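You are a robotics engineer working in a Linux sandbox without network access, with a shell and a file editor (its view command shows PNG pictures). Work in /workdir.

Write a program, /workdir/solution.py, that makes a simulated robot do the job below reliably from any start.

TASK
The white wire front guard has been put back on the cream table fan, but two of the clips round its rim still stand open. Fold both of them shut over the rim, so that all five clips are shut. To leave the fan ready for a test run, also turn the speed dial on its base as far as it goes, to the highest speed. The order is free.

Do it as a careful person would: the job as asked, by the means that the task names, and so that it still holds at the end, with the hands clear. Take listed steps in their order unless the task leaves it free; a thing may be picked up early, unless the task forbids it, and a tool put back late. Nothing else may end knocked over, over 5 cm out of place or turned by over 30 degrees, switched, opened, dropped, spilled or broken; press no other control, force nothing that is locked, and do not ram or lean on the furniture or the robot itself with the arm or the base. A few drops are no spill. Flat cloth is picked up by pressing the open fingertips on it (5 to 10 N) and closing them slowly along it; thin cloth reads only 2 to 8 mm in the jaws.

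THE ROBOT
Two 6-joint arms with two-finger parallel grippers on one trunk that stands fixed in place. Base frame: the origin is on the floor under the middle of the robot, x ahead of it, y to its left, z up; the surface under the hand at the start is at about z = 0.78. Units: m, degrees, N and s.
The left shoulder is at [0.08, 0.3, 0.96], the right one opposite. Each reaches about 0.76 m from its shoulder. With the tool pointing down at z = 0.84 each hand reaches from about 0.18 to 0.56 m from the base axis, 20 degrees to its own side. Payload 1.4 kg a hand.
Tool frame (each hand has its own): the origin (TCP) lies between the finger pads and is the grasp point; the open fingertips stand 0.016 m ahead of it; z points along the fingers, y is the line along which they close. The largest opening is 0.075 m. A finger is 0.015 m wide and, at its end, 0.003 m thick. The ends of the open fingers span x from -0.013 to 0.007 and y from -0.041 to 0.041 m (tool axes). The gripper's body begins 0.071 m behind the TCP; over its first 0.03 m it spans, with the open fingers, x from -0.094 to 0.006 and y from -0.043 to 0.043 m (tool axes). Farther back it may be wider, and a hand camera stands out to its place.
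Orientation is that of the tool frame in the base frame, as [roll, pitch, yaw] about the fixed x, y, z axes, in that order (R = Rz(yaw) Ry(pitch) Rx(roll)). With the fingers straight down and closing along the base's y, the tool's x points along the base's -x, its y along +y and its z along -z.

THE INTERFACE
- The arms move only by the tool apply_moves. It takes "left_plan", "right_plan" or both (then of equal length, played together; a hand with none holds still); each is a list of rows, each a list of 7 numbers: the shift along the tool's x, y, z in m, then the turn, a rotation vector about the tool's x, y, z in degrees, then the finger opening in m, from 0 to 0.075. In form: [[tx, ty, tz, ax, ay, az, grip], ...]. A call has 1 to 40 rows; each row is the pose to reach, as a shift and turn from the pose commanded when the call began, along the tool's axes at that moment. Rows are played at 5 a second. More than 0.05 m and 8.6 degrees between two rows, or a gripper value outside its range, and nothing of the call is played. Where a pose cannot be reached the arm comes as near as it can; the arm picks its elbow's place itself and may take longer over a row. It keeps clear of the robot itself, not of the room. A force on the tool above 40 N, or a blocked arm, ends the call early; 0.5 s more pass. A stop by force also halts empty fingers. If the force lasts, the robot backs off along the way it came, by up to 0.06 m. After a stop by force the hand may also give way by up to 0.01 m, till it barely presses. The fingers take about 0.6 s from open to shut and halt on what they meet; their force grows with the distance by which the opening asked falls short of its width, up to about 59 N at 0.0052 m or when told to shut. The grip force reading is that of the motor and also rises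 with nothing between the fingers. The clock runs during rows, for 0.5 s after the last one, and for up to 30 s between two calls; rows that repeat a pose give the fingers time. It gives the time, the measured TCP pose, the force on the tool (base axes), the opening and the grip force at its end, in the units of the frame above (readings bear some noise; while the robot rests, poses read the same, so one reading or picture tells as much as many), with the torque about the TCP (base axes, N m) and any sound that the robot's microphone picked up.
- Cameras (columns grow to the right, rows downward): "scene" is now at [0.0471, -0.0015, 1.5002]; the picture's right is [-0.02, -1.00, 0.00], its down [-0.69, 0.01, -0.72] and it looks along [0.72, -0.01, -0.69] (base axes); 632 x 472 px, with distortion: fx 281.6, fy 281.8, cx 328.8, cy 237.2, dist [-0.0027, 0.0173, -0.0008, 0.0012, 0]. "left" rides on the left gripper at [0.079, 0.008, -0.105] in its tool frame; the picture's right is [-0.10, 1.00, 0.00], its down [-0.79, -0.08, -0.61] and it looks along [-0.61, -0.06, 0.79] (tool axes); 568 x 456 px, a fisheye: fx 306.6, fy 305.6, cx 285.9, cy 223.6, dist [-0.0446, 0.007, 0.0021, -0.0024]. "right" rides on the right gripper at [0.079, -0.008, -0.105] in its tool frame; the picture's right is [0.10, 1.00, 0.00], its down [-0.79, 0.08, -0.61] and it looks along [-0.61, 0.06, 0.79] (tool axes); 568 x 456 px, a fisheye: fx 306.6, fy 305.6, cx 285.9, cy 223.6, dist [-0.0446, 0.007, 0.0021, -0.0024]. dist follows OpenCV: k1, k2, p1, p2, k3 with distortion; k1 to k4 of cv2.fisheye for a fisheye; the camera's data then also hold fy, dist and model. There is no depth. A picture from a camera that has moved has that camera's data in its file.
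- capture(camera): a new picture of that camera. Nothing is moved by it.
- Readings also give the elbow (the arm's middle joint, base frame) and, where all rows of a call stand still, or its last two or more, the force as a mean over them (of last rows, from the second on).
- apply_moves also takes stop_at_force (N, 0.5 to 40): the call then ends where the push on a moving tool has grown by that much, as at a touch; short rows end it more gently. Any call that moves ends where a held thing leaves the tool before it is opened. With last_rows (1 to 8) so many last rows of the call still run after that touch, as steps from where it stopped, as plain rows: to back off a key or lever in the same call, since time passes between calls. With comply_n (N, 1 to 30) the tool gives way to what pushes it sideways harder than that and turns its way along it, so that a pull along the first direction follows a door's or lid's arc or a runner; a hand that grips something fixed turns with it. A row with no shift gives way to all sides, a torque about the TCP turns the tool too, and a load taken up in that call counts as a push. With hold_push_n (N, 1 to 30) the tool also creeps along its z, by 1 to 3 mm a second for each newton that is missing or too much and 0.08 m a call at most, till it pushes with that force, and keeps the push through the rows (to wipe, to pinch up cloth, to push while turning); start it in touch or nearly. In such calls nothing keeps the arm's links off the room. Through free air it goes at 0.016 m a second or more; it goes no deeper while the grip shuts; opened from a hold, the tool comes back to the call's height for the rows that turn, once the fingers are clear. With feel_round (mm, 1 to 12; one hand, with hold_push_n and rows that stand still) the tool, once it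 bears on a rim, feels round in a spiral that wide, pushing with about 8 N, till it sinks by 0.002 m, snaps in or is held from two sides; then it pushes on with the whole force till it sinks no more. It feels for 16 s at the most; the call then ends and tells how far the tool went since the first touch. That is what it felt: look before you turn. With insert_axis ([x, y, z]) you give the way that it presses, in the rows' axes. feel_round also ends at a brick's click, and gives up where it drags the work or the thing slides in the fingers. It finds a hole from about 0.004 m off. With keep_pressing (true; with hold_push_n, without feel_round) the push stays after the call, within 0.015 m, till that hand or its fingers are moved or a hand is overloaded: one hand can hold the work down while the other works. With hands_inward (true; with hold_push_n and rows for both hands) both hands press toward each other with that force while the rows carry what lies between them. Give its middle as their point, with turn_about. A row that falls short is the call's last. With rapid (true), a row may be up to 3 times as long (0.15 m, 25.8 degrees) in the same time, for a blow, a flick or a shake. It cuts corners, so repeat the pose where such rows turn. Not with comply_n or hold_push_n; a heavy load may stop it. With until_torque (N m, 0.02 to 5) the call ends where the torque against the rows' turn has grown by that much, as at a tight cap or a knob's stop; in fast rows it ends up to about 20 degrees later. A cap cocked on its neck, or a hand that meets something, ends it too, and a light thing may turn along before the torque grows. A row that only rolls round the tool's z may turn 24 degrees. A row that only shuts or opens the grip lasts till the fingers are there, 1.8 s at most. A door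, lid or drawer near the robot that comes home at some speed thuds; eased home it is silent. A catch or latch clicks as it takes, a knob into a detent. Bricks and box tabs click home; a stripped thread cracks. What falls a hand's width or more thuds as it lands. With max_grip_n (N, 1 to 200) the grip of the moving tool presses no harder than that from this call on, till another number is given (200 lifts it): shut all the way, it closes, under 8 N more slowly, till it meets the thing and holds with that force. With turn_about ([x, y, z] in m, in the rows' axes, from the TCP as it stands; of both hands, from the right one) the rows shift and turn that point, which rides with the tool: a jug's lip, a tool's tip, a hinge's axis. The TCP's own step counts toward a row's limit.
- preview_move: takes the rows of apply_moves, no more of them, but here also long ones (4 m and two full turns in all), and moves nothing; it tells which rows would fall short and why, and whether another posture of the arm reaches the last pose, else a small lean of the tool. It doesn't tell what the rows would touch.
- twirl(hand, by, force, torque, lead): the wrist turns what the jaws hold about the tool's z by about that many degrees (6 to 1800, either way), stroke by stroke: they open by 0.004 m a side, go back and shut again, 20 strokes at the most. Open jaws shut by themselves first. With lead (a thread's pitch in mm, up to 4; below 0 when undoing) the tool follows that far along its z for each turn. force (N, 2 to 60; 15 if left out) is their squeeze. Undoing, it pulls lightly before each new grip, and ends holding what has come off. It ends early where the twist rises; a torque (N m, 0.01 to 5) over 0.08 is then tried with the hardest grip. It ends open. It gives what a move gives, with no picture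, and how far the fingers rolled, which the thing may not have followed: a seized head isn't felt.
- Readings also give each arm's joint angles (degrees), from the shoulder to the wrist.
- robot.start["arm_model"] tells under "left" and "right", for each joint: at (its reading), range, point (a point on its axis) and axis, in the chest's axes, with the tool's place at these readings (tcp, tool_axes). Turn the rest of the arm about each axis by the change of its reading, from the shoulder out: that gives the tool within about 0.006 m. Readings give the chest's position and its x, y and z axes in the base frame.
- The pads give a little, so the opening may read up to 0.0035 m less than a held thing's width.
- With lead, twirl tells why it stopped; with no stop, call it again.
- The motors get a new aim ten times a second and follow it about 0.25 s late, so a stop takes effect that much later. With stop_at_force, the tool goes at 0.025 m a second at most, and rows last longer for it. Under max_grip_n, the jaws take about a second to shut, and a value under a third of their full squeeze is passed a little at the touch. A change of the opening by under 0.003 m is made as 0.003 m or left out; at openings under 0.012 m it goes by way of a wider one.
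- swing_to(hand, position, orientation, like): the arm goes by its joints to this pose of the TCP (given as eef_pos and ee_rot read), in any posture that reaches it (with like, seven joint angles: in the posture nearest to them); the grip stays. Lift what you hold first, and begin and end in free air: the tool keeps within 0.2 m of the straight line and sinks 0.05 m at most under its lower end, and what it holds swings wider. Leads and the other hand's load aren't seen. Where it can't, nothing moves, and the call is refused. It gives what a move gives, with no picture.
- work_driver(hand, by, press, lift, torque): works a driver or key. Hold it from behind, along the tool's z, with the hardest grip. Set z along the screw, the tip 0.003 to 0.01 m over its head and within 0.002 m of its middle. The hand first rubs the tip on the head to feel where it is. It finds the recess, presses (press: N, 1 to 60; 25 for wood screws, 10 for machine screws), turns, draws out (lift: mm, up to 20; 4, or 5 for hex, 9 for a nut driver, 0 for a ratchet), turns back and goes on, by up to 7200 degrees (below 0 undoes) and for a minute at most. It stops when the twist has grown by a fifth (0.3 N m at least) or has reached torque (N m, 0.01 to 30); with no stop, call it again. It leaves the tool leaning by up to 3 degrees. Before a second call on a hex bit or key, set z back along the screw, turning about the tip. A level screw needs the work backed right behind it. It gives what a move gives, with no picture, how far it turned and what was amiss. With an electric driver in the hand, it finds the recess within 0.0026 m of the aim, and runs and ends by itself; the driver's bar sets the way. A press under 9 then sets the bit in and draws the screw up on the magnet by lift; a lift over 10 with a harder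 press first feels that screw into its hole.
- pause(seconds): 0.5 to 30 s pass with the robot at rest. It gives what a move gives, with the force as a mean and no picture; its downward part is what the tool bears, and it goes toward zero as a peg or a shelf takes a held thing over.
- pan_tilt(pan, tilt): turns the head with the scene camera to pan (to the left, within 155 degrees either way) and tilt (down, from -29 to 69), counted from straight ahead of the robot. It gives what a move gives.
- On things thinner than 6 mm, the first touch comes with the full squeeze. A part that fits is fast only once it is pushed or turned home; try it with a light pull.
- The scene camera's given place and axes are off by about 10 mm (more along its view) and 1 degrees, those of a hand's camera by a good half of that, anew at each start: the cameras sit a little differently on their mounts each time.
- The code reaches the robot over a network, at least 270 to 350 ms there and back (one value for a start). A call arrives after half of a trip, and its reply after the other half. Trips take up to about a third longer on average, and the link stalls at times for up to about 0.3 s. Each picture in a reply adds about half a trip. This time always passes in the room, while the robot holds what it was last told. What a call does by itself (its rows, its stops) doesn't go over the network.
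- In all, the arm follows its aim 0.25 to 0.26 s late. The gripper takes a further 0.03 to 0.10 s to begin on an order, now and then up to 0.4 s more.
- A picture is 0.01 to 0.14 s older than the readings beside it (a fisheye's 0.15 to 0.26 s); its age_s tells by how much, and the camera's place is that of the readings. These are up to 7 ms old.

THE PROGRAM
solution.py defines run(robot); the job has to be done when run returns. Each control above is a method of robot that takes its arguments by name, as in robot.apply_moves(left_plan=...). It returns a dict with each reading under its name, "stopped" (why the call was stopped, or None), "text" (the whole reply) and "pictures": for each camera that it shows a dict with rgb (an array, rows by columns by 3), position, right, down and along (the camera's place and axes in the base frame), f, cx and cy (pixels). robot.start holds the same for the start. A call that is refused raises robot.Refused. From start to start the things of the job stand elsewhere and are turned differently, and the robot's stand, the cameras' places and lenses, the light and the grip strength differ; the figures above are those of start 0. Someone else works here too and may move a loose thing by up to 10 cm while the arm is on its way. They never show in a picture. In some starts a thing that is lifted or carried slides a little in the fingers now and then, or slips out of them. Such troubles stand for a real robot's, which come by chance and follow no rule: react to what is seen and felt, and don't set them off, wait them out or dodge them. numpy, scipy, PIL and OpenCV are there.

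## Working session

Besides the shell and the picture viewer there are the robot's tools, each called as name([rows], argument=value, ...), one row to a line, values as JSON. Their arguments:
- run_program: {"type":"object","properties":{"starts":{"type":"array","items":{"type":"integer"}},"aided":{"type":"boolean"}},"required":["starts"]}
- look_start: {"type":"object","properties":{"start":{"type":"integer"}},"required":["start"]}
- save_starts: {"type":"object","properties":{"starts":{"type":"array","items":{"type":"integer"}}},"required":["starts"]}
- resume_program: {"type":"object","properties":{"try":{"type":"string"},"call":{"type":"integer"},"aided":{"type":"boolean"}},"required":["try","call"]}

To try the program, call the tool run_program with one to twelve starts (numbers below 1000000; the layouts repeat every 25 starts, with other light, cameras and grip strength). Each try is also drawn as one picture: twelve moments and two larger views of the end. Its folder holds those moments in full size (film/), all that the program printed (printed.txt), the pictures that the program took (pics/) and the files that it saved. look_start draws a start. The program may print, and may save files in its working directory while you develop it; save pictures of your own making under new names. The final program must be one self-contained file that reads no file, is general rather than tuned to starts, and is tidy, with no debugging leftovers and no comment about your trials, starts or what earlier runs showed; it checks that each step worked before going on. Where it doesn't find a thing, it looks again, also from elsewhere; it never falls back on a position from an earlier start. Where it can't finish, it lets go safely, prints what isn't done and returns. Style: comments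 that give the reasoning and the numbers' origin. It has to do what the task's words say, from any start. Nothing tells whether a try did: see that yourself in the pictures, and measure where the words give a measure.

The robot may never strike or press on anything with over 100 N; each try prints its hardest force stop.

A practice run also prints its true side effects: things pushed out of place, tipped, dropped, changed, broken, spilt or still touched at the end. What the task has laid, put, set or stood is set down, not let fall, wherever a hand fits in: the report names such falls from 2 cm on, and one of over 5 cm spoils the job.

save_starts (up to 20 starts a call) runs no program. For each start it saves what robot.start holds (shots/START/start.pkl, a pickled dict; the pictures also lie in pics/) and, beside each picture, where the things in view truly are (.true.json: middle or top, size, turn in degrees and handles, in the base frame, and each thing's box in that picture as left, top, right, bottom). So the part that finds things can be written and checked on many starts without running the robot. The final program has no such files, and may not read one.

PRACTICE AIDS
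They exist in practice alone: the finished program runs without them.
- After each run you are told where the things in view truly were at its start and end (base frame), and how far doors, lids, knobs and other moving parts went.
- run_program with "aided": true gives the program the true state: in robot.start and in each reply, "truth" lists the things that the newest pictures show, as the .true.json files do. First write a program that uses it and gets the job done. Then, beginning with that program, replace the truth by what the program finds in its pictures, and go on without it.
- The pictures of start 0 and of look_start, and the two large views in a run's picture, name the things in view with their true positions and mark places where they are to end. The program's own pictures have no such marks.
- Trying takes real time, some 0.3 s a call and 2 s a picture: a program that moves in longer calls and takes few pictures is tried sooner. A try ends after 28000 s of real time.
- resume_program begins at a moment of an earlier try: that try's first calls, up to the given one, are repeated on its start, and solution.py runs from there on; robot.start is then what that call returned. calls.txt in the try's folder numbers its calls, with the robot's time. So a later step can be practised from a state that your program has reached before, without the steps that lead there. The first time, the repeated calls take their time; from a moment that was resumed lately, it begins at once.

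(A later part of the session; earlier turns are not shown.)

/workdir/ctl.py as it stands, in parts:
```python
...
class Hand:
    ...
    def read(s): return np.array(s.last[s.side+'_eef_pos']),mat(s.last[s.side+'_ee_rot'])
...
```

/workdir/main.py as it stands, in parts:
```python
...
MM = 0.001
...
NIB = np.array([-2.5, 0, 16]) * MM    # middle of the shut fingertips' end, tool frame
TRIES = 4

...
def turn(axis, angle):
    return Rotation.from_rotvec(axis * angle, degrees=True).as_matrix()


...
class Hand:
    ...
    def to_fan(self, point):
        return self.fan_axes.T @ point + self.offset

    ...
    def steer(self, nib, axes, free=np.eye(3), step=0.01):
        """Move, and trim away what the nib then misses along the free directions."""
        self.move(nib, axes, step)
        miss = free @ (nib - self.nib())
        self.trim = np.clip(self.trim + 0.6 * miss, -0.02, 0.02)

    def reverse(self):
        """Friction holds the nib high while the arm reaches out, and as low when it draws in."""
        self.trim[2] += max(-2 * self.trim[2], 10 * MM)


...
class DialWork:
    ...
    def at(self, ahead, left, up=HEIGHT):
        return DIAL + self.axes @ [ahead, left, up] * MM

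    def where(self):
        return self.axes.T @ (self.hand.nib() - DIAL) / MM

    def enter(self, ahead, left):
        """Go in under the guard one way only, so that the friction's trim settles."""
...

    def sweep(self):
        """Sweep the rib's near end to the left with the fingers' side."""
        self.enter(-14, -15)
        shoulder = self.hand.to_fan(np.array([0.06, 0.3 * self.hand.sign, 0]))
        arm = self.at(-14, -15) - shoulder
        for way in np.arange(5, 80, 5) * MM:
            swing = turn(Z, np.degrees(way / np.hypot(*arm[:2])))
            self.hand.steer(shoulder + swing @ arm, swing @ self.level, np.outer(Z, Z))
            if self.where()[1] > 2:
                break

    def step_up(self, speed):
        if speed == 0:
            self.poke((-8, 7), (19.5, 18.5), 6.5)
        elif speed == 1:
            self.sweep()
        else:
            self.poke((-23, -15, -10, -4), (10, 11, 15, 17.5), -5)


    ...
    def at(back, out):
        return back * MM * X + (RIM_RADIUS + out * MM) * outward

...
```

```bash
cd /workdir && sed -n 135,260p runs/013_start0/trace.txt | cut -c1-150
```

```text
look 37 shut_clip R chg [-3.3 -2.1  2.1] 2.0 q 0.24 L=100 R=100 D=120 M=0.0 [0.511, 0.0]
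   want [-55.  30.  -0.] at [-57.4  31.   -0.9] trim [ 1.5 -0.6  0.6] F [-1.7  0.2 -0.6]
look 38 shut_clip  chg [ 0.8 -3.  -0. ] 0.2 q 0.22 L=100 R=100 D=120 M=0.0 [0.511, 0.0]
SHUT False
   want [-42.  16.   0.] at [-43.3  14.7  -2.6] trim [2.3 0.2 2.1] F [-2.4 -1.3 -2.5]
look 39 shut_clip  chg [ 0.7 -1.2 -0.6] 0.1 q 0.22 L=100 R=100 D=120 M=0.0 [0.511, 0.0]
   want [-32.  10.  -0.] at [-32.2   9.4  -2. ] trim [2.4 0.5 3.3] F [-3.1  0.5 -2. ]
look 40 shut_clip  chg [ 0.6 -0.5  0.3] 0.2 q 0.22 L=100 R=100 D=120 M=0.0 [0.511, 0.0]
   want [-22.   9.  -0.] at [-22.7   9.5  -1.9] trim [2.7 0.2 4.5] F [-3.3 -1.7 -2.5]
   want [-15.   9.  -0.] at [-14.2   9.1  -0.2] trim [2.7 0.2 4.6] F [-3.8  0.4 -2.6]
   want [-9.  9. -0.] at [-8.7  9.9  2.1] trim [2.7 0.2 3.3] F [-4.1 -0.8 -1.5]
   want [-4. 10. -0.] at [-4.   9.1  0.6] trim [2.7 0.2 2.9] F [-5.8 -0.1 -3. ]
   want [ 1. 10. -0.] at [0.4 9.2 0.8] trim [2.7 0.2 2.5] F [-5.1  0.1 -2.5]
   want [ 6. 10. -0.] at [5.  9.3 0.5] trim [2.7 0.2 2.2] F [-4.2 -0.4 -1. ]
   want [ 9.  9. -0.] at [7.4 8.4 0.4] trim [2.7 0.2 1.9] F [-4.8  0.4  0.8]
   want [12.  6. -0.] at [9.5 6.3 0.4] trim [2.7 0.2 1.7] F [-5.7  1.1 -0.6]
   want [14.  3. -0.] at [11.   6.3  0.4] trim [2.7 0.2 1.4] F [-7.8  3.  -1.3] heard: click
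look 41 shut_clip R chg [-3.8  6.8 -3.3] 1.2 q 0.24 L=100 R=-0 D=120 M=0.7 [0.511, -0.002]
   want [-55.  30.  -0.] at [-56.8  30.3  -2.1] trim [ 1.1 -0.2  1.3] F [-4.3 -1.3 -2.5]
look 42 shut_clip  chg [ 0.  -2.3  0.2] 0.3 q 0.24 L=100 R=-0 D=120 M=0.7 [0.511, -0.002]
SHUT True
look 43 shut_clip R chg [-4.1  6.5 -1.3] 2.4 q 0.21 L=100 R=-0 D=120 M=0.7 [0.511, -0.002]
look 44 shut_clip R chg [ 7.1 -7.2  3.4] 1.8 q 0.18 L=100 R=-0 D=120 M=0.7 [0.511, -0.002]
   want [-55.  30.  -0.] at [-56.8  30.    2.7] trim [ 1.1 -0.  -1.6] F [0.2 1.5 3.2]
look 45 shut_clip  chg [-0.4  0.1  0.2] 0.4 q 0.18 L=100 R=-0 D=120 M=0.7 [0.511, -0.002]
SHUT False
   want [-42.  16.   0.] at [-43.7  15.2  -5.8] trim [2.1 0.4 1.8] F [-2.6  0.7 -1.8]
look 46 shut_clip  chg [-0.7  1.8 -0.7] 0.4 q 0.18 L=100 R=-0 D=120 M=0.7 [0.511, -0.002]
   want [-32.  10.  -0.] at [-32.   10.2  -0. ] trim [2.1 0.3 1.9] F [-3.5 -0.3 -2.8]
look 47 shut_clip  chg [-1.2  0.1  0.3] 0.3 q 0.18 L=100 R=-0 D=120 M=0.7 [0.511, -0.002]
   want [-22.   9.  -0.] at [-22.5   8.8  -1.3] trim [2.4 0.4 2.7] F [-2.7  0.1 -2. ]
   want [-15.   9.  -0.] at [-14.7   8.6  -1.4] trim [2.4 0.4 3.5] F [-3.  -1.3 -1.3]
   want [-9.  9. -0.] at [-8.9  8.  -0.1] trim [2.4 0.4 3.6] F [-4.3 -0.7 -2.6]
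   want [-4. 10. -0.] at [-5.2  9.4  0.2] trim [2.4 0.4 3.4] F [-5.8 -0.  -2.6]
   want [ 1. 10. -0.] at [ 0.  11.1  0.7] trim [2.4 0.4 3. ] F [-5.2 -0.2 -2.5]
   want [ 6. 10. -0.] at [ 4.8 12.5  0.9] trim [2.4 0.4 2.5] F [-4.6 -0.6 -1.4]
   want [ 9.  9. -0.] at [ 6.6 10.8  1. ] trim [2.4 0.4 1.9] F [-7.4  2.2 -0.2]
   want [12.  6. -0.] at [ 7.7 10.2  0.5] trim [2.4 0.4 1.6] F [-8.9  3.1 -2.3] heard: click
look 48 shut_clip R chg [ 2.2 -2.3 -0. ] 0.7 q 0.18 L=-0 R=-0 D=120 M=0.6 [0.511, -0.002]
   want [-55.  30.  -0.] at [-57.9  29.7  -5.4] trim [1.8 0.2 3.2] F [-3.1  0.5 -1.6]
look 49 shut_clip  chg [ 0.   1.9 -0.1] 0.3 q 0.17 L=-0 R=-0 D=120 M=0.6 [0.511, -0.002]
SHUT True
```

```bash
cd /workdir && cut -c1-150 runs/013_start10/trace.txt; cat mont.py; cat ribv.py
```

```text
mount [-2.7 -2.4  4.4] 0.41
mount [ -1.2   4.6 -10.1] 0.35
look 2 turn_dial R chg [ -7.2   6.1 -13.8] 6.0 q 0.23 L=100 R=100 D=0 M=0.0 [0.611, 0.05]
look 3 turn_dial R chg [ 0.4  0.7 -0.4] 0.3 q 0.23 L=100 R=100 D=0 M=0.0 [0.611, 0.05]
SPEED 0
look 4 enter  chg [ 0.9 -5.1  0.5] 0.7 q 0.17 L=100 R=100 D=0 M=0.0 [0.611, 0.05]
   want [-68.   19.5  14.5] at [-69.3  18.8  14.6] trim [ 0.8  0.4 -3. ] F [-3.5 -0.2  3.6]
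look 5 enter  chg [ 1.4 -1.5  0.8] 0.4 q 0.14 L=100 R=100 D=0 M=0.0 [0.611, 0.05]
   want [-48.   19.5  14.5] at [-49.5  18.7  19.8] trim [ 1.7  0.9 -6.2] F [-4.1 -0.3  2.5]
look 6 enter  chg [-0.2 -0.7  0.6] 0.8 q 0.16 L=100 R=100 D=0 M=0.0 [0.611, 0.05]
   want [-30.   19.5  14.5] at [-28.8  19.1  17.6] trim [ 1.   1.1 -8.1] F [-4.6 -0.6  3.2]
look 7 enter  chg [ 0.2 -1.2 -0.9] 0.7 q 0.22 L=100 R=100 D=0 M=0.0 [0.611, 0.05]
   want [-18.   19.5  14.5] at [-16.6  19.1  15.6] trim [ 0.1  1.4 -8.7] F [-4.8  0.5  2.8]
look 8 enter  chg [-0.6 -0.1  0. ] 0.4 q 0.22 L=100 R=100 D=0 M=0.0 [0.611, 0.05]
   want [-8.  19.5 14.5] at [-7.3 19.7 14.9] trim [-0.3  1.3 -8.9] F [-5.2  0.8  3.2]
   want [-5.5 19.3 14.5] at [-5.2 19.7 14.1] trim [-0.3  1.3 -8.7] F [-6.   0.3  2.6]
   want [-3.  19.2 14.5] at [-2.7 19.3 15.4] trim [-0.3  1.3 -9.2] F [-5.5  1.1  2.5]
   want [-0.5 19.  14.5] at [-1.1 19.  14.2] trim [-0.3  1.3 -9. ] F [-5.6 -0.   3.3]
   want [ 2.  18.8 14.5] at [-0.4 19.  14.2] trim [-0.3  1.3 -8.8] F [-10.4   1.4   3.9]
   want [ 4.5 18.7 14.5] at [ 2.7 18.6 14.4] trim [-0.3  1.3 -8.8] F [-7.1  1.7  2.9]
   want [ 7.  18.5 14.5] at [ 6.4 18.6 14.5] trim [-0.3  1.3 -8.7] F [-8.  -0.2  3.9] heard: click
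   want [ 9.5 18.5 14.5] at [ 7.  19.  14.4] trim [-0.3  1.3 -8.7] F [-13.    1.8   4.1]
   want [-5.  19.  14.5] at [-6.8 20.4 10.3] trim [-0.3  1.3 11.2] F [ 5.8 -0.7 -4.3]
   want [-23.   19.   14.5] at [-24.   21.8  13.9] trim [-0.3  1.3 11.5] F [ 4.7 -1.1 -2.8]
   want [-48.   19.   14.5] at [-47.5  23.1  13.7] trim [-0.3  1.3 12. ] F [ 3.3 -0.1 -4.1]
look 9 turn_dial R chg [-2.7  7.4 -2.3] 0.9 q 0.23 L=100 R=100 D=40 M=-0.0 [0.611, 0.05]
SPEED 1
look 10 turn_dial R chg [-29.8   2.2   7.8] 3.8 q 0.23 L=100 R=100 D=40 M=-0.0 [0.611, 0.05]
look 11 turn_dial R chg [-0.3  0.8 -1.1] 0.3 q 0.22 L=100 R=100 D=40 M=-0.0 [0.611, 0.05]
SPEED 1
look 12 enter  chg [-0.1 -3.1  1.6] 0.4 q 0.18 L=100 R=100 D=40 M=-0.0 [0.611, 0.05]
   want [-74.  -15.   14.5] at [-75.6 -13.3  13.9] trim [ 1.  -1.  -2.6] F [-7.3 -0.2  5.8]
look 13 enter  chg [ 0.3 -2.1  0.5] 0.1 q 0.19 L=100 R=100 D=40 M=-0.0 [0.611, 0.05]
   want [-54.  -15.   14.5] at [-53.8 -15.2  19.8] trim [ 0.9 -0.9 -5.8] F [-5.   0.3  2.1]
look 14 enter  chg [ 0.3 -1.4 -0. ] 0.3 q 0.18 L=100 R=100 D=40 M=-0.0 [0.611, 0.05]
   want [-36.  -15.   14.5] at [-35.7 -15.7  16.6] trim [ 0.7 -0.4 -7.1] F [-7.1 -0.4  2.6]
look 15 enter  chg [ 0.5 -1.4  0.2] 0.4 q 0.21 L=100 R=100 D=40 M=-0.0 [0.611, 0.05]
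   want [-24.  -15.   14.5] at [-23.5 -15.7  15. ] trim [ 0.4 -0.  -7.4] F [-5.  -0.2  2.9]
look 16 enter  chg [ 0.5 -1.8  0.3] 0.0 q 0.23 L=100 R=100 D=40 M=-0.0 [0.611, 0.05]
   want [-14.  -15.   14.5] at [-12.8 -16.3  15.6] trim [-0.3  0.7 -8. ] F [-7.  -0.3  3. ]
   want [-13.9 -10.   14.5] at [-12.7 -13.7  14.8] trim [-0.3  0.7 -8.2] F [-7.  -0.8  2.3]
   want [-13.9  -5.   14.5] at [-12.9  -8.9  13.8] trim [-0.3  0.7 -7.8] F [-6.3 -1.5  4.1]
   want [-13.9  -0.   14.5] at [-13.1  -7.4  14.3] trim [-0.3  0.7 -7.7] F [-6.3 -0.3  3.5]
   want [-14.    5.   14.5] at [-13.3  -6.5  14.7] trim [-0.3  0.7 -7.8] F [-0.6 -1.6  0.4]
   want [-14.   10.   14.5] at [-13.5  -5.9  14.3] trim [-0.3  0.7 -7.7] F [-5.4 -2.9  3.4]
   want [-14.1  15.   14.5] at [-14.3  -5.   14.4] trim [-0.3  0.7 -7.6] F [-2.6 -2.8  2.3]
   want [-14.3  20.   14.5] at [-14.5  -4.4  14.6] trim [-0.3  0.7 -7.7] F [-0.5 -2.8  1.5]
   want [-14.5  25.   14.5] at [-14.4  -3.9  14.5] trim [-0.3  0.7 -7.7] F [-2.5 -2.7  1.4]
   want [-14.7  30.   14.5] at [-14.6  -3.3  14.4] trim [-0.3  0.7 -7.6] F [-5.7 -4.   2.6]
   want [-14.9  35.   14.5] at [-14.7  -3.1  14.7] trim [-0.3  0.7 -7.7] F [-1.7 -3.5  1.8]
   want [-15.2  40.   14.5] at [-14.8  -2.5  14.4] trim [-0.3  0.7 -7.7] F [-8.3 -4.   3.4]
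   want [-15.5  45.   14.5] at [-14.5  22.1  14.2] trim [-0.3  0.7 -7.5] F [-9.2 -1.9  3.9] heard: click
   want [-26.5  22.1  14.5] at [-29.   25.2  10.4] trim [-0.3  0.7 10. ] F [ 6.6  1.  -4.3]
   want [-44.5  22.1  14.5] at [-46.5  23.7  12.1] trim [-0.3  0.7 11.4] F [ 6.3  0.7 -4.5]
   want [-69.5  22.1  14.5] at [-69.8  21.7  14.5] trim [-0.3  0.7 11.4] F [ 7.8  0.6 -4.8]
look 17 turn_dial R chg [-1.   9.6 -2.5] 0.5 q 0.23 L=100 R=100 D=91 M=0.0 [0.611, 0.05]
SPEED 2
look 18 enter  chg [ 2.1 -4.9  1.2] 0.4 q 0.2 L=100 R=100 D=91 M=0.0 [0.611, 0.05]
   want [-83.   10.   14.5] at [-84.4   7.6  14.3] trim [ 0.8  1.4 -2.9] F [-4.8 -1.3  4. ]
look 19 enter  chg [-0.4 -2.2  0.9] 0.6 q 0.19 L=100 R=100 D=91 M=0.0 [0.611, 0.05]
   want [-63.   10.   14.5] at [-62.1   9.3  19.6] trim [ 0.3  1.9 -6. ] F [-4.9 -1.2  1.6]
look 20 enter  chg [ 0.9 -0.8 -0. ] 0.2 q 0.21 L=100 R=100 D=91 M=0.0 [0.611, 0.05]
   want [-45.   10.   14.5] at [-44.5  11.4  17.6] trim [ 0.   1.  -7.8] F [-5.4 -0.2  2.4]
look 21 enter  chg [ 0.  -1.2  0.4] 0.2 q 0.21 L=100 R=100 D=91 M=0.0 [0.611, 0.05]
   want [-33.   10.   14.5] at [-32.9  10.8  15.1] trim [-0.1  0.6 -8.2] F [-4.8 -0.3  2.1]
look 22 enter  chg [-0.2 -0.2 -0.1] 0.2 q 0.2 L=100 R=100 D=91 M=0.0 [0.611, 0.05]
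   want [-23.   10.   14.5] at [-22.   11.3  15.2] trim [-0.7 -0.2 -8.6] F [-7.1  0.4  2.6]
   want [-20.5  10.3  14.5] at [-20.5  11.3  14.4] trim [-0.7 -0.2 -8.5] F [-7.3 -0.4  3.8]
   want [-18.   10.6  14.5] at [-17.8  10.9  15.3] trim [-0.7 -0.2 -9. ] F [-6.4 -0.6  2.1]
   want [-15.5  10.9  14.5] at [-15.5  11.4  14.6] trim [-0.7 -0.2 -9.1] F [-7.3  0.1  3.2]
   want [-13.   12.6  14.5] at [-12.8  12.5  14. ] trim [-0.7 -0.2 -8.8] F [-8.8 -1.1  3.7]
   want [-10.5  14.6  14.5] at [-10.7  14.6  13.7] trim [-0.7 -0.2 -8.3] F [-12.6  -0.2   5.2]
   want [-8.  15.8 14.5] at [-7.9 15.7 14.1] trim [-0.7 -0.2 -8. ] F [-8.1 -0.9  2.7]
   want [-5.5 16.9 14.5] at [-5.5 16.6 14.4] trim [-0.7 -0.2 -8. ] F [-13.   -1.1   5.8] heard: click
   want [-3.  17.5 14.5] at [-3.5 15.9 14.3] trim [-0.7 -0.2 -7.8] F [-11.   -1.    5.2]
   want [-15.5  15.9  14.5] at [-16.3  14.5   9.4] trim [-0.7 -0.2 10.9] F [ 5.9 -0.  -4.6]
   want [-33.5  15.9  14.5] at [-35.6  13.   11.6] trim [-0.7 -0.2 12.6] F [ 6.9  0.8 -3.3]
   want [-58.5  15.9  14.5] at [-59.2  13.   14.2] trim [-0.7 -0.2 12.8] F [ 4.9 -0.4 -3.1]
look 23 turn_dial R chg [-2.3  9.5 -2.4] 0.6 q 0.23 L=100 R=100 D=120 M=0.0 [0.611, 0.05]
SPEED 3
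look 24 shut_clip R chg [-1.9  1.3 -1.6] 0.7 q 0.2 L=100 R=100 D=120 M=0.0 [0.611, 0.05]
look 25 shut_clip R chg [-4.8 -1.2  5.5] 1.8 q 0.23 L=100 R=100 D=120 M=0.0 [0.611, 0.05]
   want [-55.  30.  -0.] at [-57.2  31.6  -2. ] trim [ 1.3 -1.   1.2] F [-2.   0.8 -0.8]
look 26 shut_clip  chg [ 0.8 -2.6 -0.4] 0.1 q 0.23 L=100 R=100 D=120 M=0.0 [0.611, 0.05]
SHUT False
   want [-42.  16.   0.] at [-43.6  17.1   0.4] trim [ 2.2 -1.6  1. ] F [-4.3  0.1 -2.3]
look 27 shut_clip  chg [ 1.  -1.6 -0.4] 0.1 q 0.23 L=100 R=100 D=120 M=0.0 [0.611, 0.05]
   want [-32.  10.  -0.] at [-32.9   9.9   0.3] trim [ 2.8 -1.6  0.8] F [-6.4  0.8 -3.4]
look 28 shut_clip  chg [ 0.1 -0.6 -0.2] 0.1 q 0.22 L=100 R=100 D=120 M=0.0 [0.611, 0.05]
   want [-22.   9.  -0.] at [-21.4  10.    3. ] trim [ 2.4 -2.2 -1. ] F [-5.3 -0.6 -2.6]
   want [-15.   9.  -0.] at [-14.5   8.7   1.5] trim [ 2.4 -2.2 -1.8] F [-8.1 -0.  -4.6]
   want [-9.  9. -0.] at [-9.8  7.6  1.7] trim [ 2.4 -2.2 -2.9] F [-6.   0.2 -2.2]
   want [-4. 10. -0.] at [-5.5  7.   1.3] trim [ 2.4 -2.2 -3.7] F [-6.7 -0.7 -2.6]
   want [ 1. 10. -0.] at [-0.6  8.   1.5] trim [ 2.4 -2.2 -4.6] F [-2.7 -0.5 -0.4]
   want [ 6. 10. -0.] at [4.4 9.1 1.1] trim [ 2.4 -2.2 -5.2] F [-5.1 -0.4 -2. ]
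   want [ 9.  9. -0.] at [7.7 8.4 1.5] trim [ 2.4 -2.2 -6.1] F [0.1 1.5 0.5]
   want [12.  6. -0.] at [9.9 7.1 0.8] trim [ 2.4 -2.2 -6.6] F [-6.9  1.6  0.1] heard: click
look 29 shut_clip R chg [-2.2  3.6 -3.5] 1.0 q 0.23 L=100 R=-0 D=120 M=0.2 [0.611, 0.049]
   want [-55.  30.  -0.] at [-55.7  33.7   1.4] trim [ 0.4 -2.2 -0.8] F [-5.6  0.2 -4.2]
look 30 shut_clip  chg [ 0.4 -2.9 -0.1] 0.2 q 0.23 L=100 R=-0 D=120 M=0.2 [0.611, 0.049]
SHUT True
look 31 shut_clip R chg [-5.2  0.2  2.3] 2.1 q 0.21 L=100 R=-0 D=120 M=0.2 [0.611, 0.049]
look 32 shut_clip R chg [ 7.9 -3.9  0.8] 1.5 q 0.2 L=100 R=-0 D=120 M=0.2 [0.611, 0.049]
   want [-55.  30.  -0.] at [-58.4  31.   -4.3] trim [ 2.1 -0.6  2.6] F [-7.5 -1.3 -3.7]
look 33 shut_clip  chg [-0.1  2.  -0.5] 0.2 q 0.19 L=100 R=-0 D=120 M=0.2 [0.611, 0.049]
SHUT False
   want [-42.  16.   0.] at [-43.4  17.5   0.8] trim [ 2.9 -1.5  2.1] F [-4.4 -0.5 -2.1]
look 34 shut_clip  chg [-0.6  0.1  0. ] 0.4 q 0.17 L=100 R=-0 D=120 M=0.2 [0.611, 0.049]
   want [-32.  10.  -0.] at [-33.5   9.4  -0. ] trim [ 3.8 -1.1  2.1] F [-3.8 -0.1 -1.3]
look 35 shut_clip  chg [-0.5  0.3 -0.3] 0.1 q 0.18 L=100 R=-0 D=120 M=0.2 [0.611, 0.049]
   want [-22.   9.  -0.] at [-20.2  10.4   4.5] trim [ 2.7 -2.  -0.6] F [-5.   0.3 -2.2]
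   want [-15.   9.  -0.] at [-14.6   9.    0.8] trim [ 2.7 -2.  -1. ] F [-5.7 -0.8 -2.6]
   want [-9.  9. -0.] at [-8.6  9.   1.4] trim [ 2.7 -2.  -1.9] F [-6.1 -1.2 -2.3]
   want [-4. 10. -0.] at [-3.7  9.7  1.4] trim [ 2.7 -2.  -2.7] F [-6.8 -0.3 -1.9]
   want [ 1. 10. -0.] at [ 0.1 10.3  1.3] trim [ 2.7 -2.  -3.5] F [-6.3 -0.2 -1.9]
   want [ 6. 10. -0.] at [ 5.1 10.6  0.9] trim [ 2.7 -2.  -4. ] F [-5.8  0.5 -2. ]
   want [ 9.  9. -0.] at [7.5 9.9 0.3] trim [ 2.7 -2.  -4.2] F [-6.8 -0.4 -0.4]
   want [12.  6. -0.] at [9.6 9.  0. ] trim [ 2.7 -2.  -4.2] F [-9.7  0.7 -0.8] heard: click
look 36 shut_clip R chg [ 1.  -3.5  0.6] 0.4 q 0.2 L=-0 R=-0 D=120 M=0.0 [0.611, 0.05]
   want [-55.  30.  -0.] at [-58.5  31.   -1.7] trim [ 2.1 -0.6  1. ] F [-4.4 -1.1 -1.2]
look 37 shut_clip  chg [-0.1  2.5 -0.2] 0.3 q 0.19 L=-0 R=-0 D=120 M=0.0 [0.611, 0.05]
SHUT True
import sys,pickle,numpy as np,cv2
from PIL import Image
def mont(ims,out,cols=3,scale=1.0):
    h=max(i.shape[0] for i in ims); w=max(i.shape[1] for i in ims)
    ims=[np.pad(i,((0,h-i.shape[0]),(0,w-i.shape[1]),(0,0))) for i in ims]
    while len(ims)%cols: ims.append(np.zeros_like(ims[0]))
    g=np.vstack([np.hstack(ims[i:i+cols]) for i in range(0,len(ims),cols)])
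    if scale!=1: g=cv2.resize(g,None,fx=scale,fy=scale,interpolation=cv2.INTER_CUBIC if scale>1 else cv2.INTER_AREA)
    Image.fromarray(g).save(out)
if __name__=='__main__':
    L=pickle.load(open(sys.argv[1]+'/log.pkl','rb'))
    idx=[int(i) for i in sys.argv[2].split(',')] if sys.argv[2]!='all' else range(len(L))
    ims=[]
    for i in idx:
        im=L[i]['pic']['rgb'].copy(); cv2.putText(im,f"{i} {L[i]['cam']} {L[i]['tag']}",(5,20),0,0.6,(255,255,0),2); ims.append(im)
    mont(ims,'v/m.png',int(sys.argv[3]) if len(sys.argv)>3 else 3,float(sys.argv[4]) if len(sys.argv)>4 else 1)
def crop(im,x,y,r,k=0,size=400):
    x=int(round(x));y=int(round(y))
    im=np.pad(im,((r,r),(r,r),(0,0)))[y:y+2*r,x:x+2*r]
    return np.ascontiguousarray(np.rot90(cv2.resize(im,(size,size),interpolation=cv2.INTER_CUBIC),k))
from geo import *
from mont import *
import pickle,cv2,sys
D=np.array([0.073,0,-0.25])
def pol(a,r,z=0): return np.array([r*np.cos(np.radians(a)),r*np.sin(np.radians(a)),z])
ims=[]
L=pickle.load(open('runs/012_start1/log.pkl','rb'))
for i in (1,15,16,18,46,47):
    l=L[i]; pic=l['pic']; c,C=l['pose']; S=8
    a=60-[t for t in l['truth'] if t['name']=='table fan speed dial'][0]['now']
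    im=cv2.resize(pic['rgb'],None,fx=S,fy=S,interpolation=cv2.INTER_CUBIC)
    V=np.array([D+pol(a,u*0.0185,z)+pol(a+90,v*0.004) for u in (1,-1) for v in (1,-1) for z in (0.007,0.019)])
    for u,v in (project(pic,(V-c)@C)+0.5)*S: cv2.circle(im,(int(u),int(v)),2,(255,0,255),-1)
    for r,z in ((0.02,0.007),(0.02,0),(0.0354,0)):
        for u,v in (project(pic,(np.array([D+pol(b,r,z) for b in range(0,360,15)])-c)@C)+0.5)*S: cv2.circle(im,(int(u),int(v)),1,(255,255,0),-1)
    u,v=project(pic,(D+[0,0,0.008]-c)@C)*S; ims.append(crop(im,u,v,330,k=1 if l['cam']=='left' else -1,size=660)); print(i,a,(c-D).round(3))
mont(ims,'v/m.png',3)
```

```bash
cd /workdir && python - <<'EOF'
s=open('main.py').read()
old=s[s.index("    def sweep(self):"):s.index("    def step_up(self, speed):")]
new='''    def sweep(self):
        """Sweep the rib's near end to the left with the fingers' side."""
        depth, start = -13, -16
        self.enter(depth, start)
        shoulder = self.hand.to_fan(np.array([0.06, 0.3 * self.hand.sign, 0]))
        lead = 0
        for way in np.arange(5, 85, 5) * MM:
            arm = self.at(depth + lead, start) - shoulder
            swing = turn(Z, np.degrees(way / np.hypot(*arm[:2])))
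            self.hand.steer(shoulder + swing @ arm, swing @ self.level, np.outer(Z, Z))
            ahead, left, _ = self.where()
            if left > 2:
                break
            lead = min(lead + 0.2 + 0.6 * max(depth - ahead, 0), 6)

'''
s=s.replace(old,new)
s=s.replace("self.trim[2] += max(-2 * self.trim[2], 10 * MM)","self.trim[2] = np.clip(abs(self.trim[2]) + 2 * MM, 5 * MM, 12 * MM)")
s=s.replace("TRIES = 4","TRIES = 6")
open('main.py','w').write(s)
EOF
cat main.py dev.py > solution.py
```

```text
(no output)
```

run_program(starts=[0,2,3,5], aided=true)

```text
start 0: the program ran to its end; ended at 226 s after 154 calls; force stops 0; side effects: none; picture: runs/014_start0/film.png
truly, at the start (base frame, m): second table fan guard clip middle [0.536, 0.169, 1.125], turned to 100.0 degrees (shut 0.0, open 100.0); fifth table fan guard clip middle [0.536, -0.169, 1.125], turned to 100.0 degrees (shut 0.0, open 100.0); table fan speed dial middle [0.615, 0.0, 0.825], turned to 0.0 degrees (shut 0.0, open 120.0); second pedestal fan guard clip middle [0.567, 0.357, 0.84], turned to 100.0 degrees (shut 0.0, open 100.0); third table fan guard clip middle [0.549, 0.104, 0.927], turned to 0.0 degrees (shut 0.0, open 100.0); fourth table fan guard clip middle [0.549, -0.104, 0.927], turned to 0.0 degrees (shut 0.0, open 100.0); soap paste tin middle [0.665, -0.32, 0.79], turned 0.0 degrees; table fan front guard middle [0.511, 0.0, 1.07], turned -90.0 degrees; spares drawer middle [0.494, 0.037, 0.647], slid to 0.0 (shut 0.0, open 0.36); table fan rotor nut middle [0.531, 0.0, 1.07], turned -90.0 degrees; table fan guard screw middle [0.616, 0.0, 1.014], turned -90.0 degrees; table fan rotor middle [0.571, -0.015, 1.059], turned -90.0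 degrees; third pedestal fan guard clip middle [0.607, 0.637, 0.84], turned to 100.0 degrees (shut 0.0, open 100.0); table fan rear guard middle [0.581, 0.0, 1.07], turned -90.0 degrees; pedestal fan rotor middle [0.773, 0.495, 0.812], turned -174.0 degrees; pedestal fan front guard middle [0.78, 0.47, 0.815], turned 10.0 degrees
truly, at the end (base frame, m): second table fan guard clip middle [0.548, 0.167, 1.124], turned to -0.0 degrees (shut 0.0, open 100.0); fifth table fan guard clip middle [0.55, -0.169, 1.124], turned to 0.0 degrees (shut 0.0, open 100.0); table fan speed dial middle [0.615, 0.0, 0.825], turned to 120.0 degrees (shut 0.0, open 120.0); third table fan guard clip middle [0.548, 0.103, 0.927], turned to 0.0 degrees (shut 0.0, open 100.0); fourth table fan guard clip middle [0.549, -0.105, 0.927], turned to 0.0 degrees (shut 0.0, open 100.0); second pedestal fan guard clip middle [0.567, 0.357, 0.84], turned to 100.0 degrees (shut 0.0, open 100.0); table fan front guard middle [0.511, -0.001, 1.07], turned -90.0 degrees; table fan rotor nut middle [0.531, -0.001, 1.07], turned -90.0 degrees; table fan rotor middle [0.572, -0.016, 1.059], turned -90.0 degrees; soap paste tin middle [0.665, -0.32, 0.79], turned 0.0 degrees; table fan rear guard middle [0.581, -0.001, 1.07], turned -90.0 degrees; table fan guard screw middle [0.616, -0.001, 1.014], turned -90.0 degrees; spares drawer middle [0.494, 0.037, 0.647], slid to 0.0 (shut 0.0, open 0.36); table fan guard screw middle [0.616, -0.001, 1.126], turned -90.0 degrees; first table fan guard clip middle [0.549, -0.001, 1.247], turned to -0.0 degrees (shut 0.0, open 100.0); table fan motor middle [0.683, 0.0, 1.063], turned to 0.3 degrees (shut 0.0, open 42.0)
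truly, parts that move: second table fan guard clip turns from 0 (shut) to 100 (open) degrees: 100 at the start, -0 to 100 on the way, -0 at the end; fifth table fan guard clip turns from 0 (shut) to 100 (open) degrees: 100 at the start, 0 to 100 on the way, 0 at the end; table fan speed dial turns from 0 (shut) to 120 (open) degrees: 0 at the start, 0 to 120 on the way, 120 at the end; second pedestal fan guard clip turns from 0 (shut) to 100 (open) degrees: 100 at the start, 100 to 100 on the way, 100 at the end; third table fan guard clip turns from 0 (shut) to 100 (open) degrees: 0 at the start, 0 to 0 on the way, 0 at the end; fourth table fan guard clip turns from 0 (shut) to 100 (open) degrees: 0 at the start, 0 to 0 on the way, 0 at the end; spares drawer slides from 0 (shut) to 360 (open) mm: 0 at the start, 0 to 0 on the way, 0 at the end; third pedestal fan guard clip turns from 0 (shut) to 100 (open) degrees: 100 at the start, 100 to 100 on the way, 100 at the end
speed 0; speed 1; speed 1; speed 2; speed 3; shut False; shut True; shut False; shut True;

start 2: the program ran to its end; ended at 184 s after 123 calls; force stops 0; side effects: none; picture: runs/014_start2/film.png
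truly, at the start (base frame, m): second table fan guard clip middle [0.586, 0.169, 1.125], turned to 100.0 degrees (shut 0.0, open 100.0); fifth table fan guard clip middle [0.586, -0.169, 1.125], turned to 100.0 degrees (shut 0.0, open 100.0); table fan speed dial middle [0.665, 0.0, 0.825], turned to 0.0 degrees (shut 0.0, open 120.0); second pedestal fan guard clip middle [0.617, 0.357, 0.84], turned to 100.0 degrees (shut 0.0, open 100.0); third table fan guard clip middle [0.599, 0.104, 0.927], turned to 0.0 degrees (shut 0.0, open 100.0); fourth table fan guard clip middle [0.599, -0.104, 0.927], turned to 0.0 degrees (shut 0.0, open 100.0); soap paste tin middle [0.739, -0.32, 0.79], turned 0.0 degrees; table fan front guard middle [0.561, 0.0, 1.07], turned -90.0 degrees; spares drawer middle [0.544, 0.037, 0.647], slid to 0.0 (shut 0.0, open 0.36); table fan rotor nut middle [0.581, 0.0, 1.07], turned -90.0 degrees; table fan guard screw middle [0.666, 0.056, 1.07], turned -90.0 degrees; table fan rotor middle [0.621, -0.015, 1.059], turned -90.0 degrees; table fan guard screw middle [0.666, 0.0, 1.014], turned -90.0 degrees; third pedestal fan guard clip middle [0.657, 0.637, 0.84], turned to 100.0 degrees (shut 0.0, open 100.0); table fan rear guard middle [0.631, 0.0, 1.07], turned -90.0 degrees
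truly, at the end (base frame, m): second table fan guard clip middle [0.599, 0.168, 1.124], turned to -0.0 degrees (shut 0.0, open 100.0); fifth table fan guard clip middle [0.599, -0.168, 1.124], turned to 0.0 degrees (shut 0.0, open 100.0); table fan speed dial middle [0.665, 0.0, 0.825], turned to 100.7 degrees (shut 0.0, open 120.0); third table fan guard clip middle [0.599, 0.104, 0.927], turned to 0.0 degrees (shut 0.0, open 100.0); fourth table fan guard clip middle [0.599, -0.104, 0.927], turned to 0.0 degrees (shut 0.0, open 100.0); second pedestal fan guard clip middle [0.617, 0.357, 0.84], turned to 100.0 degrees (shut 0.0, open 100.0); table fan front guard middle [0.561, 0.0, 1.07], turned -90.0 degrees; table fan rotor nut middle [0.581, 0.0, 1.07], turned -90.0 degrees; table fan rotor middle [0.621, -0.015, 1.059], turned -90.0 degrees; table fan rear guard middle [0.631, 0.0, 1.07], turned -90.0 degrees; table fan guard screw middle [0.666, 0.0, 1.014], turned -90.0 degrees; spares drawer middle [0.544, 0.037, 0.647], slid to 0.0 (shut 0.0, open 0.36); soap paste tin middle [0.739, -0.32, 0.79], turned 0.0 degrees
truly, parts that move: second table fan guard clip turns from 0 (shut) to 100 (open) degrees: 100 at the start, -0 to 100 on the way, -0 at the end; fifth table fan guard clip turns from 0 (shut) to 100 (open) degrees: 100 at the start, 0 to 100 on the way, 0 at the end; table fan speed dial turns from 0 (shut) to 120 (open) degrees: 0 at the start, 0 to 100.7 on the way, 100.7 at the end; second pedestal fan guard clip turns from 0 (shut) to 100 (open) degrees: 100 at the start, 100 to 100 on the way, 100 at the end; third table fan guard clip turns from 0 (shut) to 100 (open) degrees: 0 at the start, 0 to 0 on the way, 0 at the end; fourth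 table fan guard clip turns from 0 (shut) to 100 (open) degrees: 0 at the start, 0 to 0 on the way, 0 at the end; spares drawer slides from 0 (shut) to 360 (open) mm: 0 at the start, 0 to 0 on the way, 0 at the end; third pedestal fan guard clip turns from 0 (shut) to 100 (open) degrees: 100 at the start, 100 to 100 on the way, 100 at the end
speed 0; speed 1; speed 1; speed 3; shut False; shut True; shut False; shut True;

start 3: the program ran to its end; ended at 234 s after 155 calls; force stops 0; side effects: none; picture: runs/014_start3/film.png
truly, at the start (base frame, m): second table fan guard clip middle [0.586, 0.119, 1.125], turned to 100.0 degrees (shut 0.0, open 100.0); fifth table fan guard clip middle [0.586, -0.219, 1.125], turned to 100.0 degrees (shut 0.0, open 100.0); table fan speed dial middle [0.665, -0.05, 0.825], turned to 0.0 degrees (shut 0.0, open 120.0); second pedestal fan guard clip middle [0.617, 0.307, 0.84], turned to 100.0 degrees (shut 0.0, open 100.0); fourth table fan guard clip middle [0.599, -0.154, 0.927], turned to 0.0 degrees (shut 0.0, open 100.0); third table fan guard clip middle [0.599, 0.054, 0.927], turned to 0.0 degrees (shut 0.0, open 100.0); table fan front guard middle [0.561, -0.05, 1.07], turned -90.0 degrees; soap paste tin middle [0.73, -0.37, 0.79], turned 0.0 degrees; table fan rotor nut middle [0.581, -0.05, 1.07], turned -90.0 degrees; table fan rotor middle [0.621, -0.065, 1.059], turned -90.0 degrees; table fan guard screw middle [0.666, -0.05, 1.014], turned -90.0 degrees; third pedestal fan guard clip middle [0.657, 0.587, 0.84], turned to 100.0 degrees (shut 0.0, open 100.0); table fan rear guard middle [0.631, -0.05, 1.07], turned -90.0 degrees; spares drawer middle [0.544, -0.013, 0.647],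 slid to 0.0 (shut 0.0, open 0.36); pedestal fan guard screw middle [0.616, 0.662, 0.793], turned 0.0 degrees; table fan middle [0.745, -0.05, 0.894], turned 0.0 degrees
truly, at the end (base frame, m): second table fan guard clip middle [0.606, 0.123, 1.124], turned to -0.0 degrees (shut 0.0, open 100.0); fifth table fan guard clip middle [0.605, -0.213, 1.124], turned to -0.0 degrees (shut 0.0, open 100.0); table fan speed dial middle [0.672, -0.046, 0.825], turned to 120.0 degrees (shut 0.0, open 120.0); second pedestal fan guard clip middle [0.617, 0.307, 0.84], turned to 100.0 degrees (shut 0.0, open 100.0); table fan front guard middle [0.568, -0.045, 1.07], turned -90.0 degrees; third table fan guard clip middle [0.606, 0.059, 0.927], turned to 0.0 degrees (shut 0.0, open 100.0); table fan rotor nut middle [0.588, -0.045, 1.07], turned -90.0 degrees; table fan rotor middle [0.628, -0.061, 1.059], turned -90.0 degrees; table fan rear guard middle [0.638, -0.045, 1.07], turned -90.0 degrees; table fan guard screw middle [0.673, -0.046, 1.014], turned -90.0 degrees; soap paste tin middle [0.73, -0.37, 0.79], turned 0.0 degrees; spares drawer middle [0.544, -0.013, 0.647], slid to 0.0 (shut 0.0, open 0.36)
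truly, parts that move: second table fan guard clip turns from 0 (shut) to 100 (open) degrees: 100 at the start, -0 to 100 on the way, -0 at the end; fifth table fan guard clip turns from 0 (shut) to 100 (open) degrees: 100 at the start, 0 to 100 on the way, -0 at the end; table fan speed dial turns from 0 (shut) to 120 (open) degrees: 0 at the start, 0 to 120 on the way, 120 at the end; second pedestal fan guard clip turns from 0 (shut) to 100 (open) degrees: 100 at the start, 100 to 100 on the way, 100 at the end; fourth table fan guard clip turns from 0 (shut) to 100 (open) degrees: 0 at the start, 0 to 0 on the way, 0 at the end; third table fan guard clip turns from 0 (shut) to 100 (open) degrees: 0 at the start, 0 to 0 on the way, 0 at the end; third pedestal fan guard clip turns from 0 (shut) to 100 (open) degrees: 100 at the start, 100 to 100 on the way, 100 at the end; spares drawer slides from 0 (shut) to 360 (open) mm: 0 at the start, 0 to 0 on the way, 0 at the end
speed 0; speed 1; speed 1; speed 2; speed 3; shut False; shut True; shut False; shut True;

start 5: the program ran to its end; ended at 177 s after 120 calls; force stops 0; side effects: none; picture: runs/014_start5/film.png
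truly, at the start (base frame, m): second table fan guard clip middle [0.586, 0.119, 1.125], turned to 100.0 degrees (shut 0.0, open 100.0); fifth table fan guard clip middle [0.586, -0.219, 1.125], turned to 100.0 degrees (shut 0.0, open 100.0); table fan speed dial middle [0.665, -0.05, 0.825], turned to 0.0 degrees (shut 0.0, open 120.0); second pedestal fan guard clip middle [0.617, 0.307, 0.84], turned to 100.0 degrees (shut 0.0, open 100.0); fourth table fan guard clip middle [0.599, -0.154, 0.927], turned to 0.0 degrees (shut 0.0, open 100.0); third table fan guard clip middle [0.599, 0.054, 0.927], turned to 0.0 degrees (shut 0.0, open 100.0); soap paste tin middle [0.719, -0.37, 0.79], turned 0.0 degrees; table fan front guard middle [0.561, -0.05, 1.07], turned -90.0 degrees; table fan rotor nut middle [0.581, -0.05, 1.07], turned -90.0 degrees; table fan rotor middle [0.621, -0.065, 1.059], turned -90.0 degrees; table fan guard screw middle [0.666, -0.05, 1.014], turned -90.0 degrees; third pedestal fan guard clip middle [0.657, 0.587, 0.84], turned to 100.0 degrees (shut 0.0, open 100.0); table fan rear guard middle [0.631, -0.05, 1.07], turned -90.0 degrees; spares drawer middle [0.544, -0.013, 0.647], slid to 0.0 (shut 0.0, open 0.36); pedestal fan guard screw middle [0.616, 0.662, 0.793], turned 0.0 degrees; table fan guard screw middle [0.666, 0.006, 1.07], turned -90.0 degrees
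truly, at the end (base frame, m): second table fan guard clip middle [0.599, 0.118, 1.124], turned to -0.0 degrees (shut 0.0, open 100.0); fifth table fan guard clip middle [0.599, -0.218, 1.124], turned to 0.1 degrees (shut 0.0, open 100.0); table fan speed dial middle [0.665, -0.05, 0.825], turned to 104.0 degrees (shut 0.0, open 120.0); fourth table fan guard clip middle [0.599, -0.154, 0.927], turned to 0.0 degrees (shut 0.0, open 100.0); second pedestal fan guard clip middle [0.617, 0.307, 0.84], turned to 100.0 degrees (shut 0.0, open 100.0); table fan front guard middle [0.561, -0.05, 1.07], turned -90.0 degrees; third table fan guard clip middle [0.599, 0.054, 0.927], turned to 0.0 degrees (shut 0.0, open 100.0); table fan rotor nut middle [0.581, -0.05, 1.07], turned -90.0 degrees; table fan rotor middle [0.621, -0.065, 1.059], turned -90.0 degrees; table fan rear guard middle [0.631, -0.05, 1.07], turned -90.0 degrees; table fan guard screw middle [0.666, -0.05, 1.014], turned -90.0 degrees; soap paste tin middle [0.719, -0.37, 0.79], turned 0.0 degrees; first table fan guard clip middle [0.599, -0.05, 1.247], turned to -0.0 degrees (shut 0.0, open 100.0)
truly, parts that move: second table fan guard clip turns from 0 (shut) to 100 (open) degrees: 100 at the start, -0 to 100 on the way, -0 at the end; fifth table fan guard clip turns from 0 (shut) to 100 (open) degrees: 100 at the start, -0 to 100 on the way, 0.1 at the end; table fan speed dial turns from 0 (shut) to 120 (open) degrees: 0 at the start, 0 to 104 on the way, 104 at the end; second pedestal fan guard clip turns from 0 (shut) to 100 (open) degrees: 100 at the start, 100 to 100 on the way, 100 at the end; fourth table fan guard clip turns from 0 (shut) to 100 (open) degrees: 0 at the start, 0 to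 0 on the way, 0 at the end; third table fan guard clip turns from 0 (shut) to 100 (open) degrees: 0 at the start, 0 to 0 on the way, 0 at the end; third pedestal fan guard clip turns from 0 (shut) to 100 (open) degrees: 100 at the start, 100 to 100 on the way, 100 at the end; spares drawer slides from 0 (shut) to 360 (open) mm: 0 at the start, 0 to 0 on the way, 0 at the end
speed 0; speed 1; speed 1; speed 3; shut False; shut True; shut False; shut True;
```

```bash
cd /workdir && for s in 0 2; do echo == $s; awk '/SPEED 1/{n++} n>=2' runs/014_start$s/trace.txt | awk '/SPEED 3/{exit} 1' | grep -v -E "want \[-(7|5|3)[0-9]\.|enter  chg" | cut -c1-130; done
```

```text
== 0
SPEED 1
   want [-23.  -16.   14.5] at [-23.1 -16.   15. ] trim [ 0.5 -1.1 -6.1] F [-2.9 -0.6  2.4]
   want [-13.  -16.   14.5] at [-12.8 -17.1  15.3] trim [ 0.3 -0.4 -6.6] F [-3.3  0.2  3.1]
   want [-13.  -11.   14.5] at [-12.9 -11.8  13.2] trim [ 0.3 -0.4 -5.8] F [-2.7 -0.7  2.3]
   want [-12.8  -6.   14.5] at [-12.7  -8.7  13.3] trim [ 0.3 -0.4 -5.1] F [-1.8 -0.3  1.2]
   want [-12.7  -1.   14.5] at [-13.   -8.   13.3] trim [ 0.3 -0.4 -4.4] F [-2.2 -0.8  0.2]
   want [-12.6   4.   14.5] at [-13.2  -7.8  13.2] trim [ 0.3 -0.4 -3.7] F [-2.6 -1.9  0.5]
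   want [-12.5   9.   14.5] at [-13.4  -7.4  13.4] trim [ 0.3 -0.4 -3. ] F [-2.4 -2.1  0.2]
   want [-12.2  14.   14.5] at [-13.3  -6.7  13.7] trim [ 0.3 -0.4 -2.5] F [-0.4 -2.4  0.2]
   want [-12.1  19.   14.5] at [-13.4  -6.1  13.6] trim [ 0.3 -0.4 -2. ] F [-1.5 -3.9 -0.9]
   want [-12.   24.   14.5] at [-13.6  -5.8  13.5] trim [ 0.3 -0.4 -1.4] F [-1.3 -3.7 -1. ]
   want [-11.7  29.   14.5] at [-14.1  -5.3  13.7] trim [ 0.3 -0.4 -0.9] F [-1.7 -4.2 -0.2]
   want [-11.2  34.   14.5] at [-14.   -4.8  13.8] trim [ 0.3 -0.4 -0.5] F [-1.4 -4.7 -1.6]
   want [-10.8  38.9  14.5] at [-14.1  -4.5  13.8] trim [ 0.3 -0.4 -0.1] F [-3.7 -6.  -0.3]
   want [-10.4  43.9  14.5] at [-14.4  -3.8  13.7] trim [ 0.3 -0.4  0.4] F [-2.  -6.1 -0.9]
   want [-10.1  48.9  14.5] at [-13.   44.8  11. ] trim [ 0.3 -0.4  2.5] F [-2.6  1.1 -1. ] heard: click
   want [-25.   44.8  14.5] at [-25.7  43.7  10.4] trim [ 0.3 -0.4  7.5] F [ 4.1  0.2 -5.5]
   want [-43.   44.8  14.5] at [-43.2  42.8  12.3] trim [ 0.3 -0.4  8.8] F [ 2.5  0.2 -3.8]
   want [-68.   44.8  14.5] at [-67.9  43.8  15. ] trim [ 0.3 -0.4  8.6] F [ 2.6  0.1 -2.9]
look 17 turn_dial R chg [-5.2  7.9 -1.6] 0.8 q 0.22 L=100 R=100 D=97 M=0.0 [0.511, 0.0]
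SPEED 2
   want [-83.   10.   14.5] at [-82.5   9.1  13.6] trim [-0.3  0.5 -2.4] F [-1.7 -0.3  0.8]
   want [-63.   10.   14.5] at [-62.5  10.2  18.2] trim [-0.6  0.4 -4.7] F [-2.7 -0.4  3.1]
   want [-45.   10.   14.5] at [-45.5  11.1  17.2] trim [-0.2 -0.3 -6.3] F [-2.8 -0.1  3.3]
   want [-23.   10.   14.5] at [-22.9  11.2  14.4] trim [ 0.  -1.3 -6.3] F [-4.6  0.5  1. ]
   want [-20.5  10.3  14.5] at [-21.   11.6  14.8] trim [ 0.  -1.3 -6.5] F [-4.  -0.2  2.9]
   want [-18.   10.6  14.5] at [-18.4  11.6  15.3] trim [ 0.  -1.3 -7. ] F [-2.6  0.   1.9]
   want [-15.5  10.9  14.5] at [-16.3  12.2  14.6] trim [ 0.  -1.3 -7. ] F [-3.2 -0.7  1.8]
   want [-13.   12.6  14.5] at [-13.2  12.9  14.8] trim [ 0.  -1.3 -7.2] F [-2.5 -0.3  2.6]
   want [-10.5  14.6  14.5] at [-11.2  13.9  14.2] trim [ 0.  -1.3 -7.1] F [-3.5 -1.7  2.7]
   want [-8.  15.8 14.5] at [-9.  14.7 14.3] trim [ 0.  -1.3 -6.9] F [-4.4 -1.2  3.6]
   want [-5.5 16.9 14.5] at [-6.8 16.4 14.6] trim [ 0.  -1.3 -7. ] F [-4.6 -0.1  2.1] heard: click
   want [-3.  17.5 14.5] at [-3.9 17.1 14.1] trim [ 0.  -1.3 -6.8] F [-5.6 -0.1  2.8]
   want [-15.9  17.1  14.5] at [-16.   15.5  15.1] trim [ 0.  -1.3  8.4] F [ 3.2 -0.8 -5. ]
look 23 turn_dial R chg [-6.   5.2 -2.1] 1.2 q 0.22 L=100 R=100 D=120 M=0.0 [0.511, 0.0]
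== 2
SPEED 1
   want [-23.  -16.   14.5] at [-22.  -16.4  16.1] trim [ 0.5  2.  -6.8] F [-3.7 -0.9  2.5]
   want [-13.  -16.   14.5] at [-12.6 -16.1  14.8] trim [ 0.3  2.1 -7. ] F [-3.2 -0.7  3.5]
   want [-12.6 -11.   14.5] at [-12.9 -13.   14.5] trim [ 0.3  2.1 -7. ] F [-4.9 -1.   2.4]
   want [-12.   -6.   14.5] at [-12.8 -12.4  14.7] trim [ 0.3  2.1 -7.2] F [-3.2 -1.3  2.3]
   want [-11.5  -1.   14.5] at [-12.9 -10.8  14.6] trim [ 0.3  2.1 -7.3] F [-5.  -1.6  3.4]
   want [-11.    4.   14.5] at [-13.1  -7.2  14.4] trim [ 0.3  2.1 -7.2] F [-3.8 -1.2  2.9] heard: click
   want [-10.5   8.9  14.5] at [-13.   -6.8  14.6] trim [ 0.3  2.1 -7.2] F [-4.5 -1.6  3. ]
   want [-10.1  13.9  14.5] at [-13.2  -6.1  14.5] trim [ 0.3  2.1 -7.2] F [-3.2 -2.5  1.6]
   want [-9.6 18.9 14.5] at [-13.1  -5.7  14.6] trim [ 0.3  2.1 -7.3] F [-5.6 -2.9  2.4]
   want [-9.2 23.9 14.5] at [-9.8 16.2 14.7] trim [ 0.3  2.1 -7.4] F [-3.3 -1.5  1.3] heard: click
   want [-21.8  16.2  14.5] at [-21.7  16.7  14.1] trim [0.3 2.1 9.6] F [ 3.4 -0.5 -3. ]
   want [-64.8  16.2  14.5] at [-65.6  17.4  14.2] trim [ 0.3  2.1 10.7] F [ 2.8  0.5 -3.2]
look 17 turn_dial R chg [-3.7  2.  -1.5] 0.6 q 0.21 L=100 R=100 D=101 M=-0.0 [0.561, 0.0]
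```

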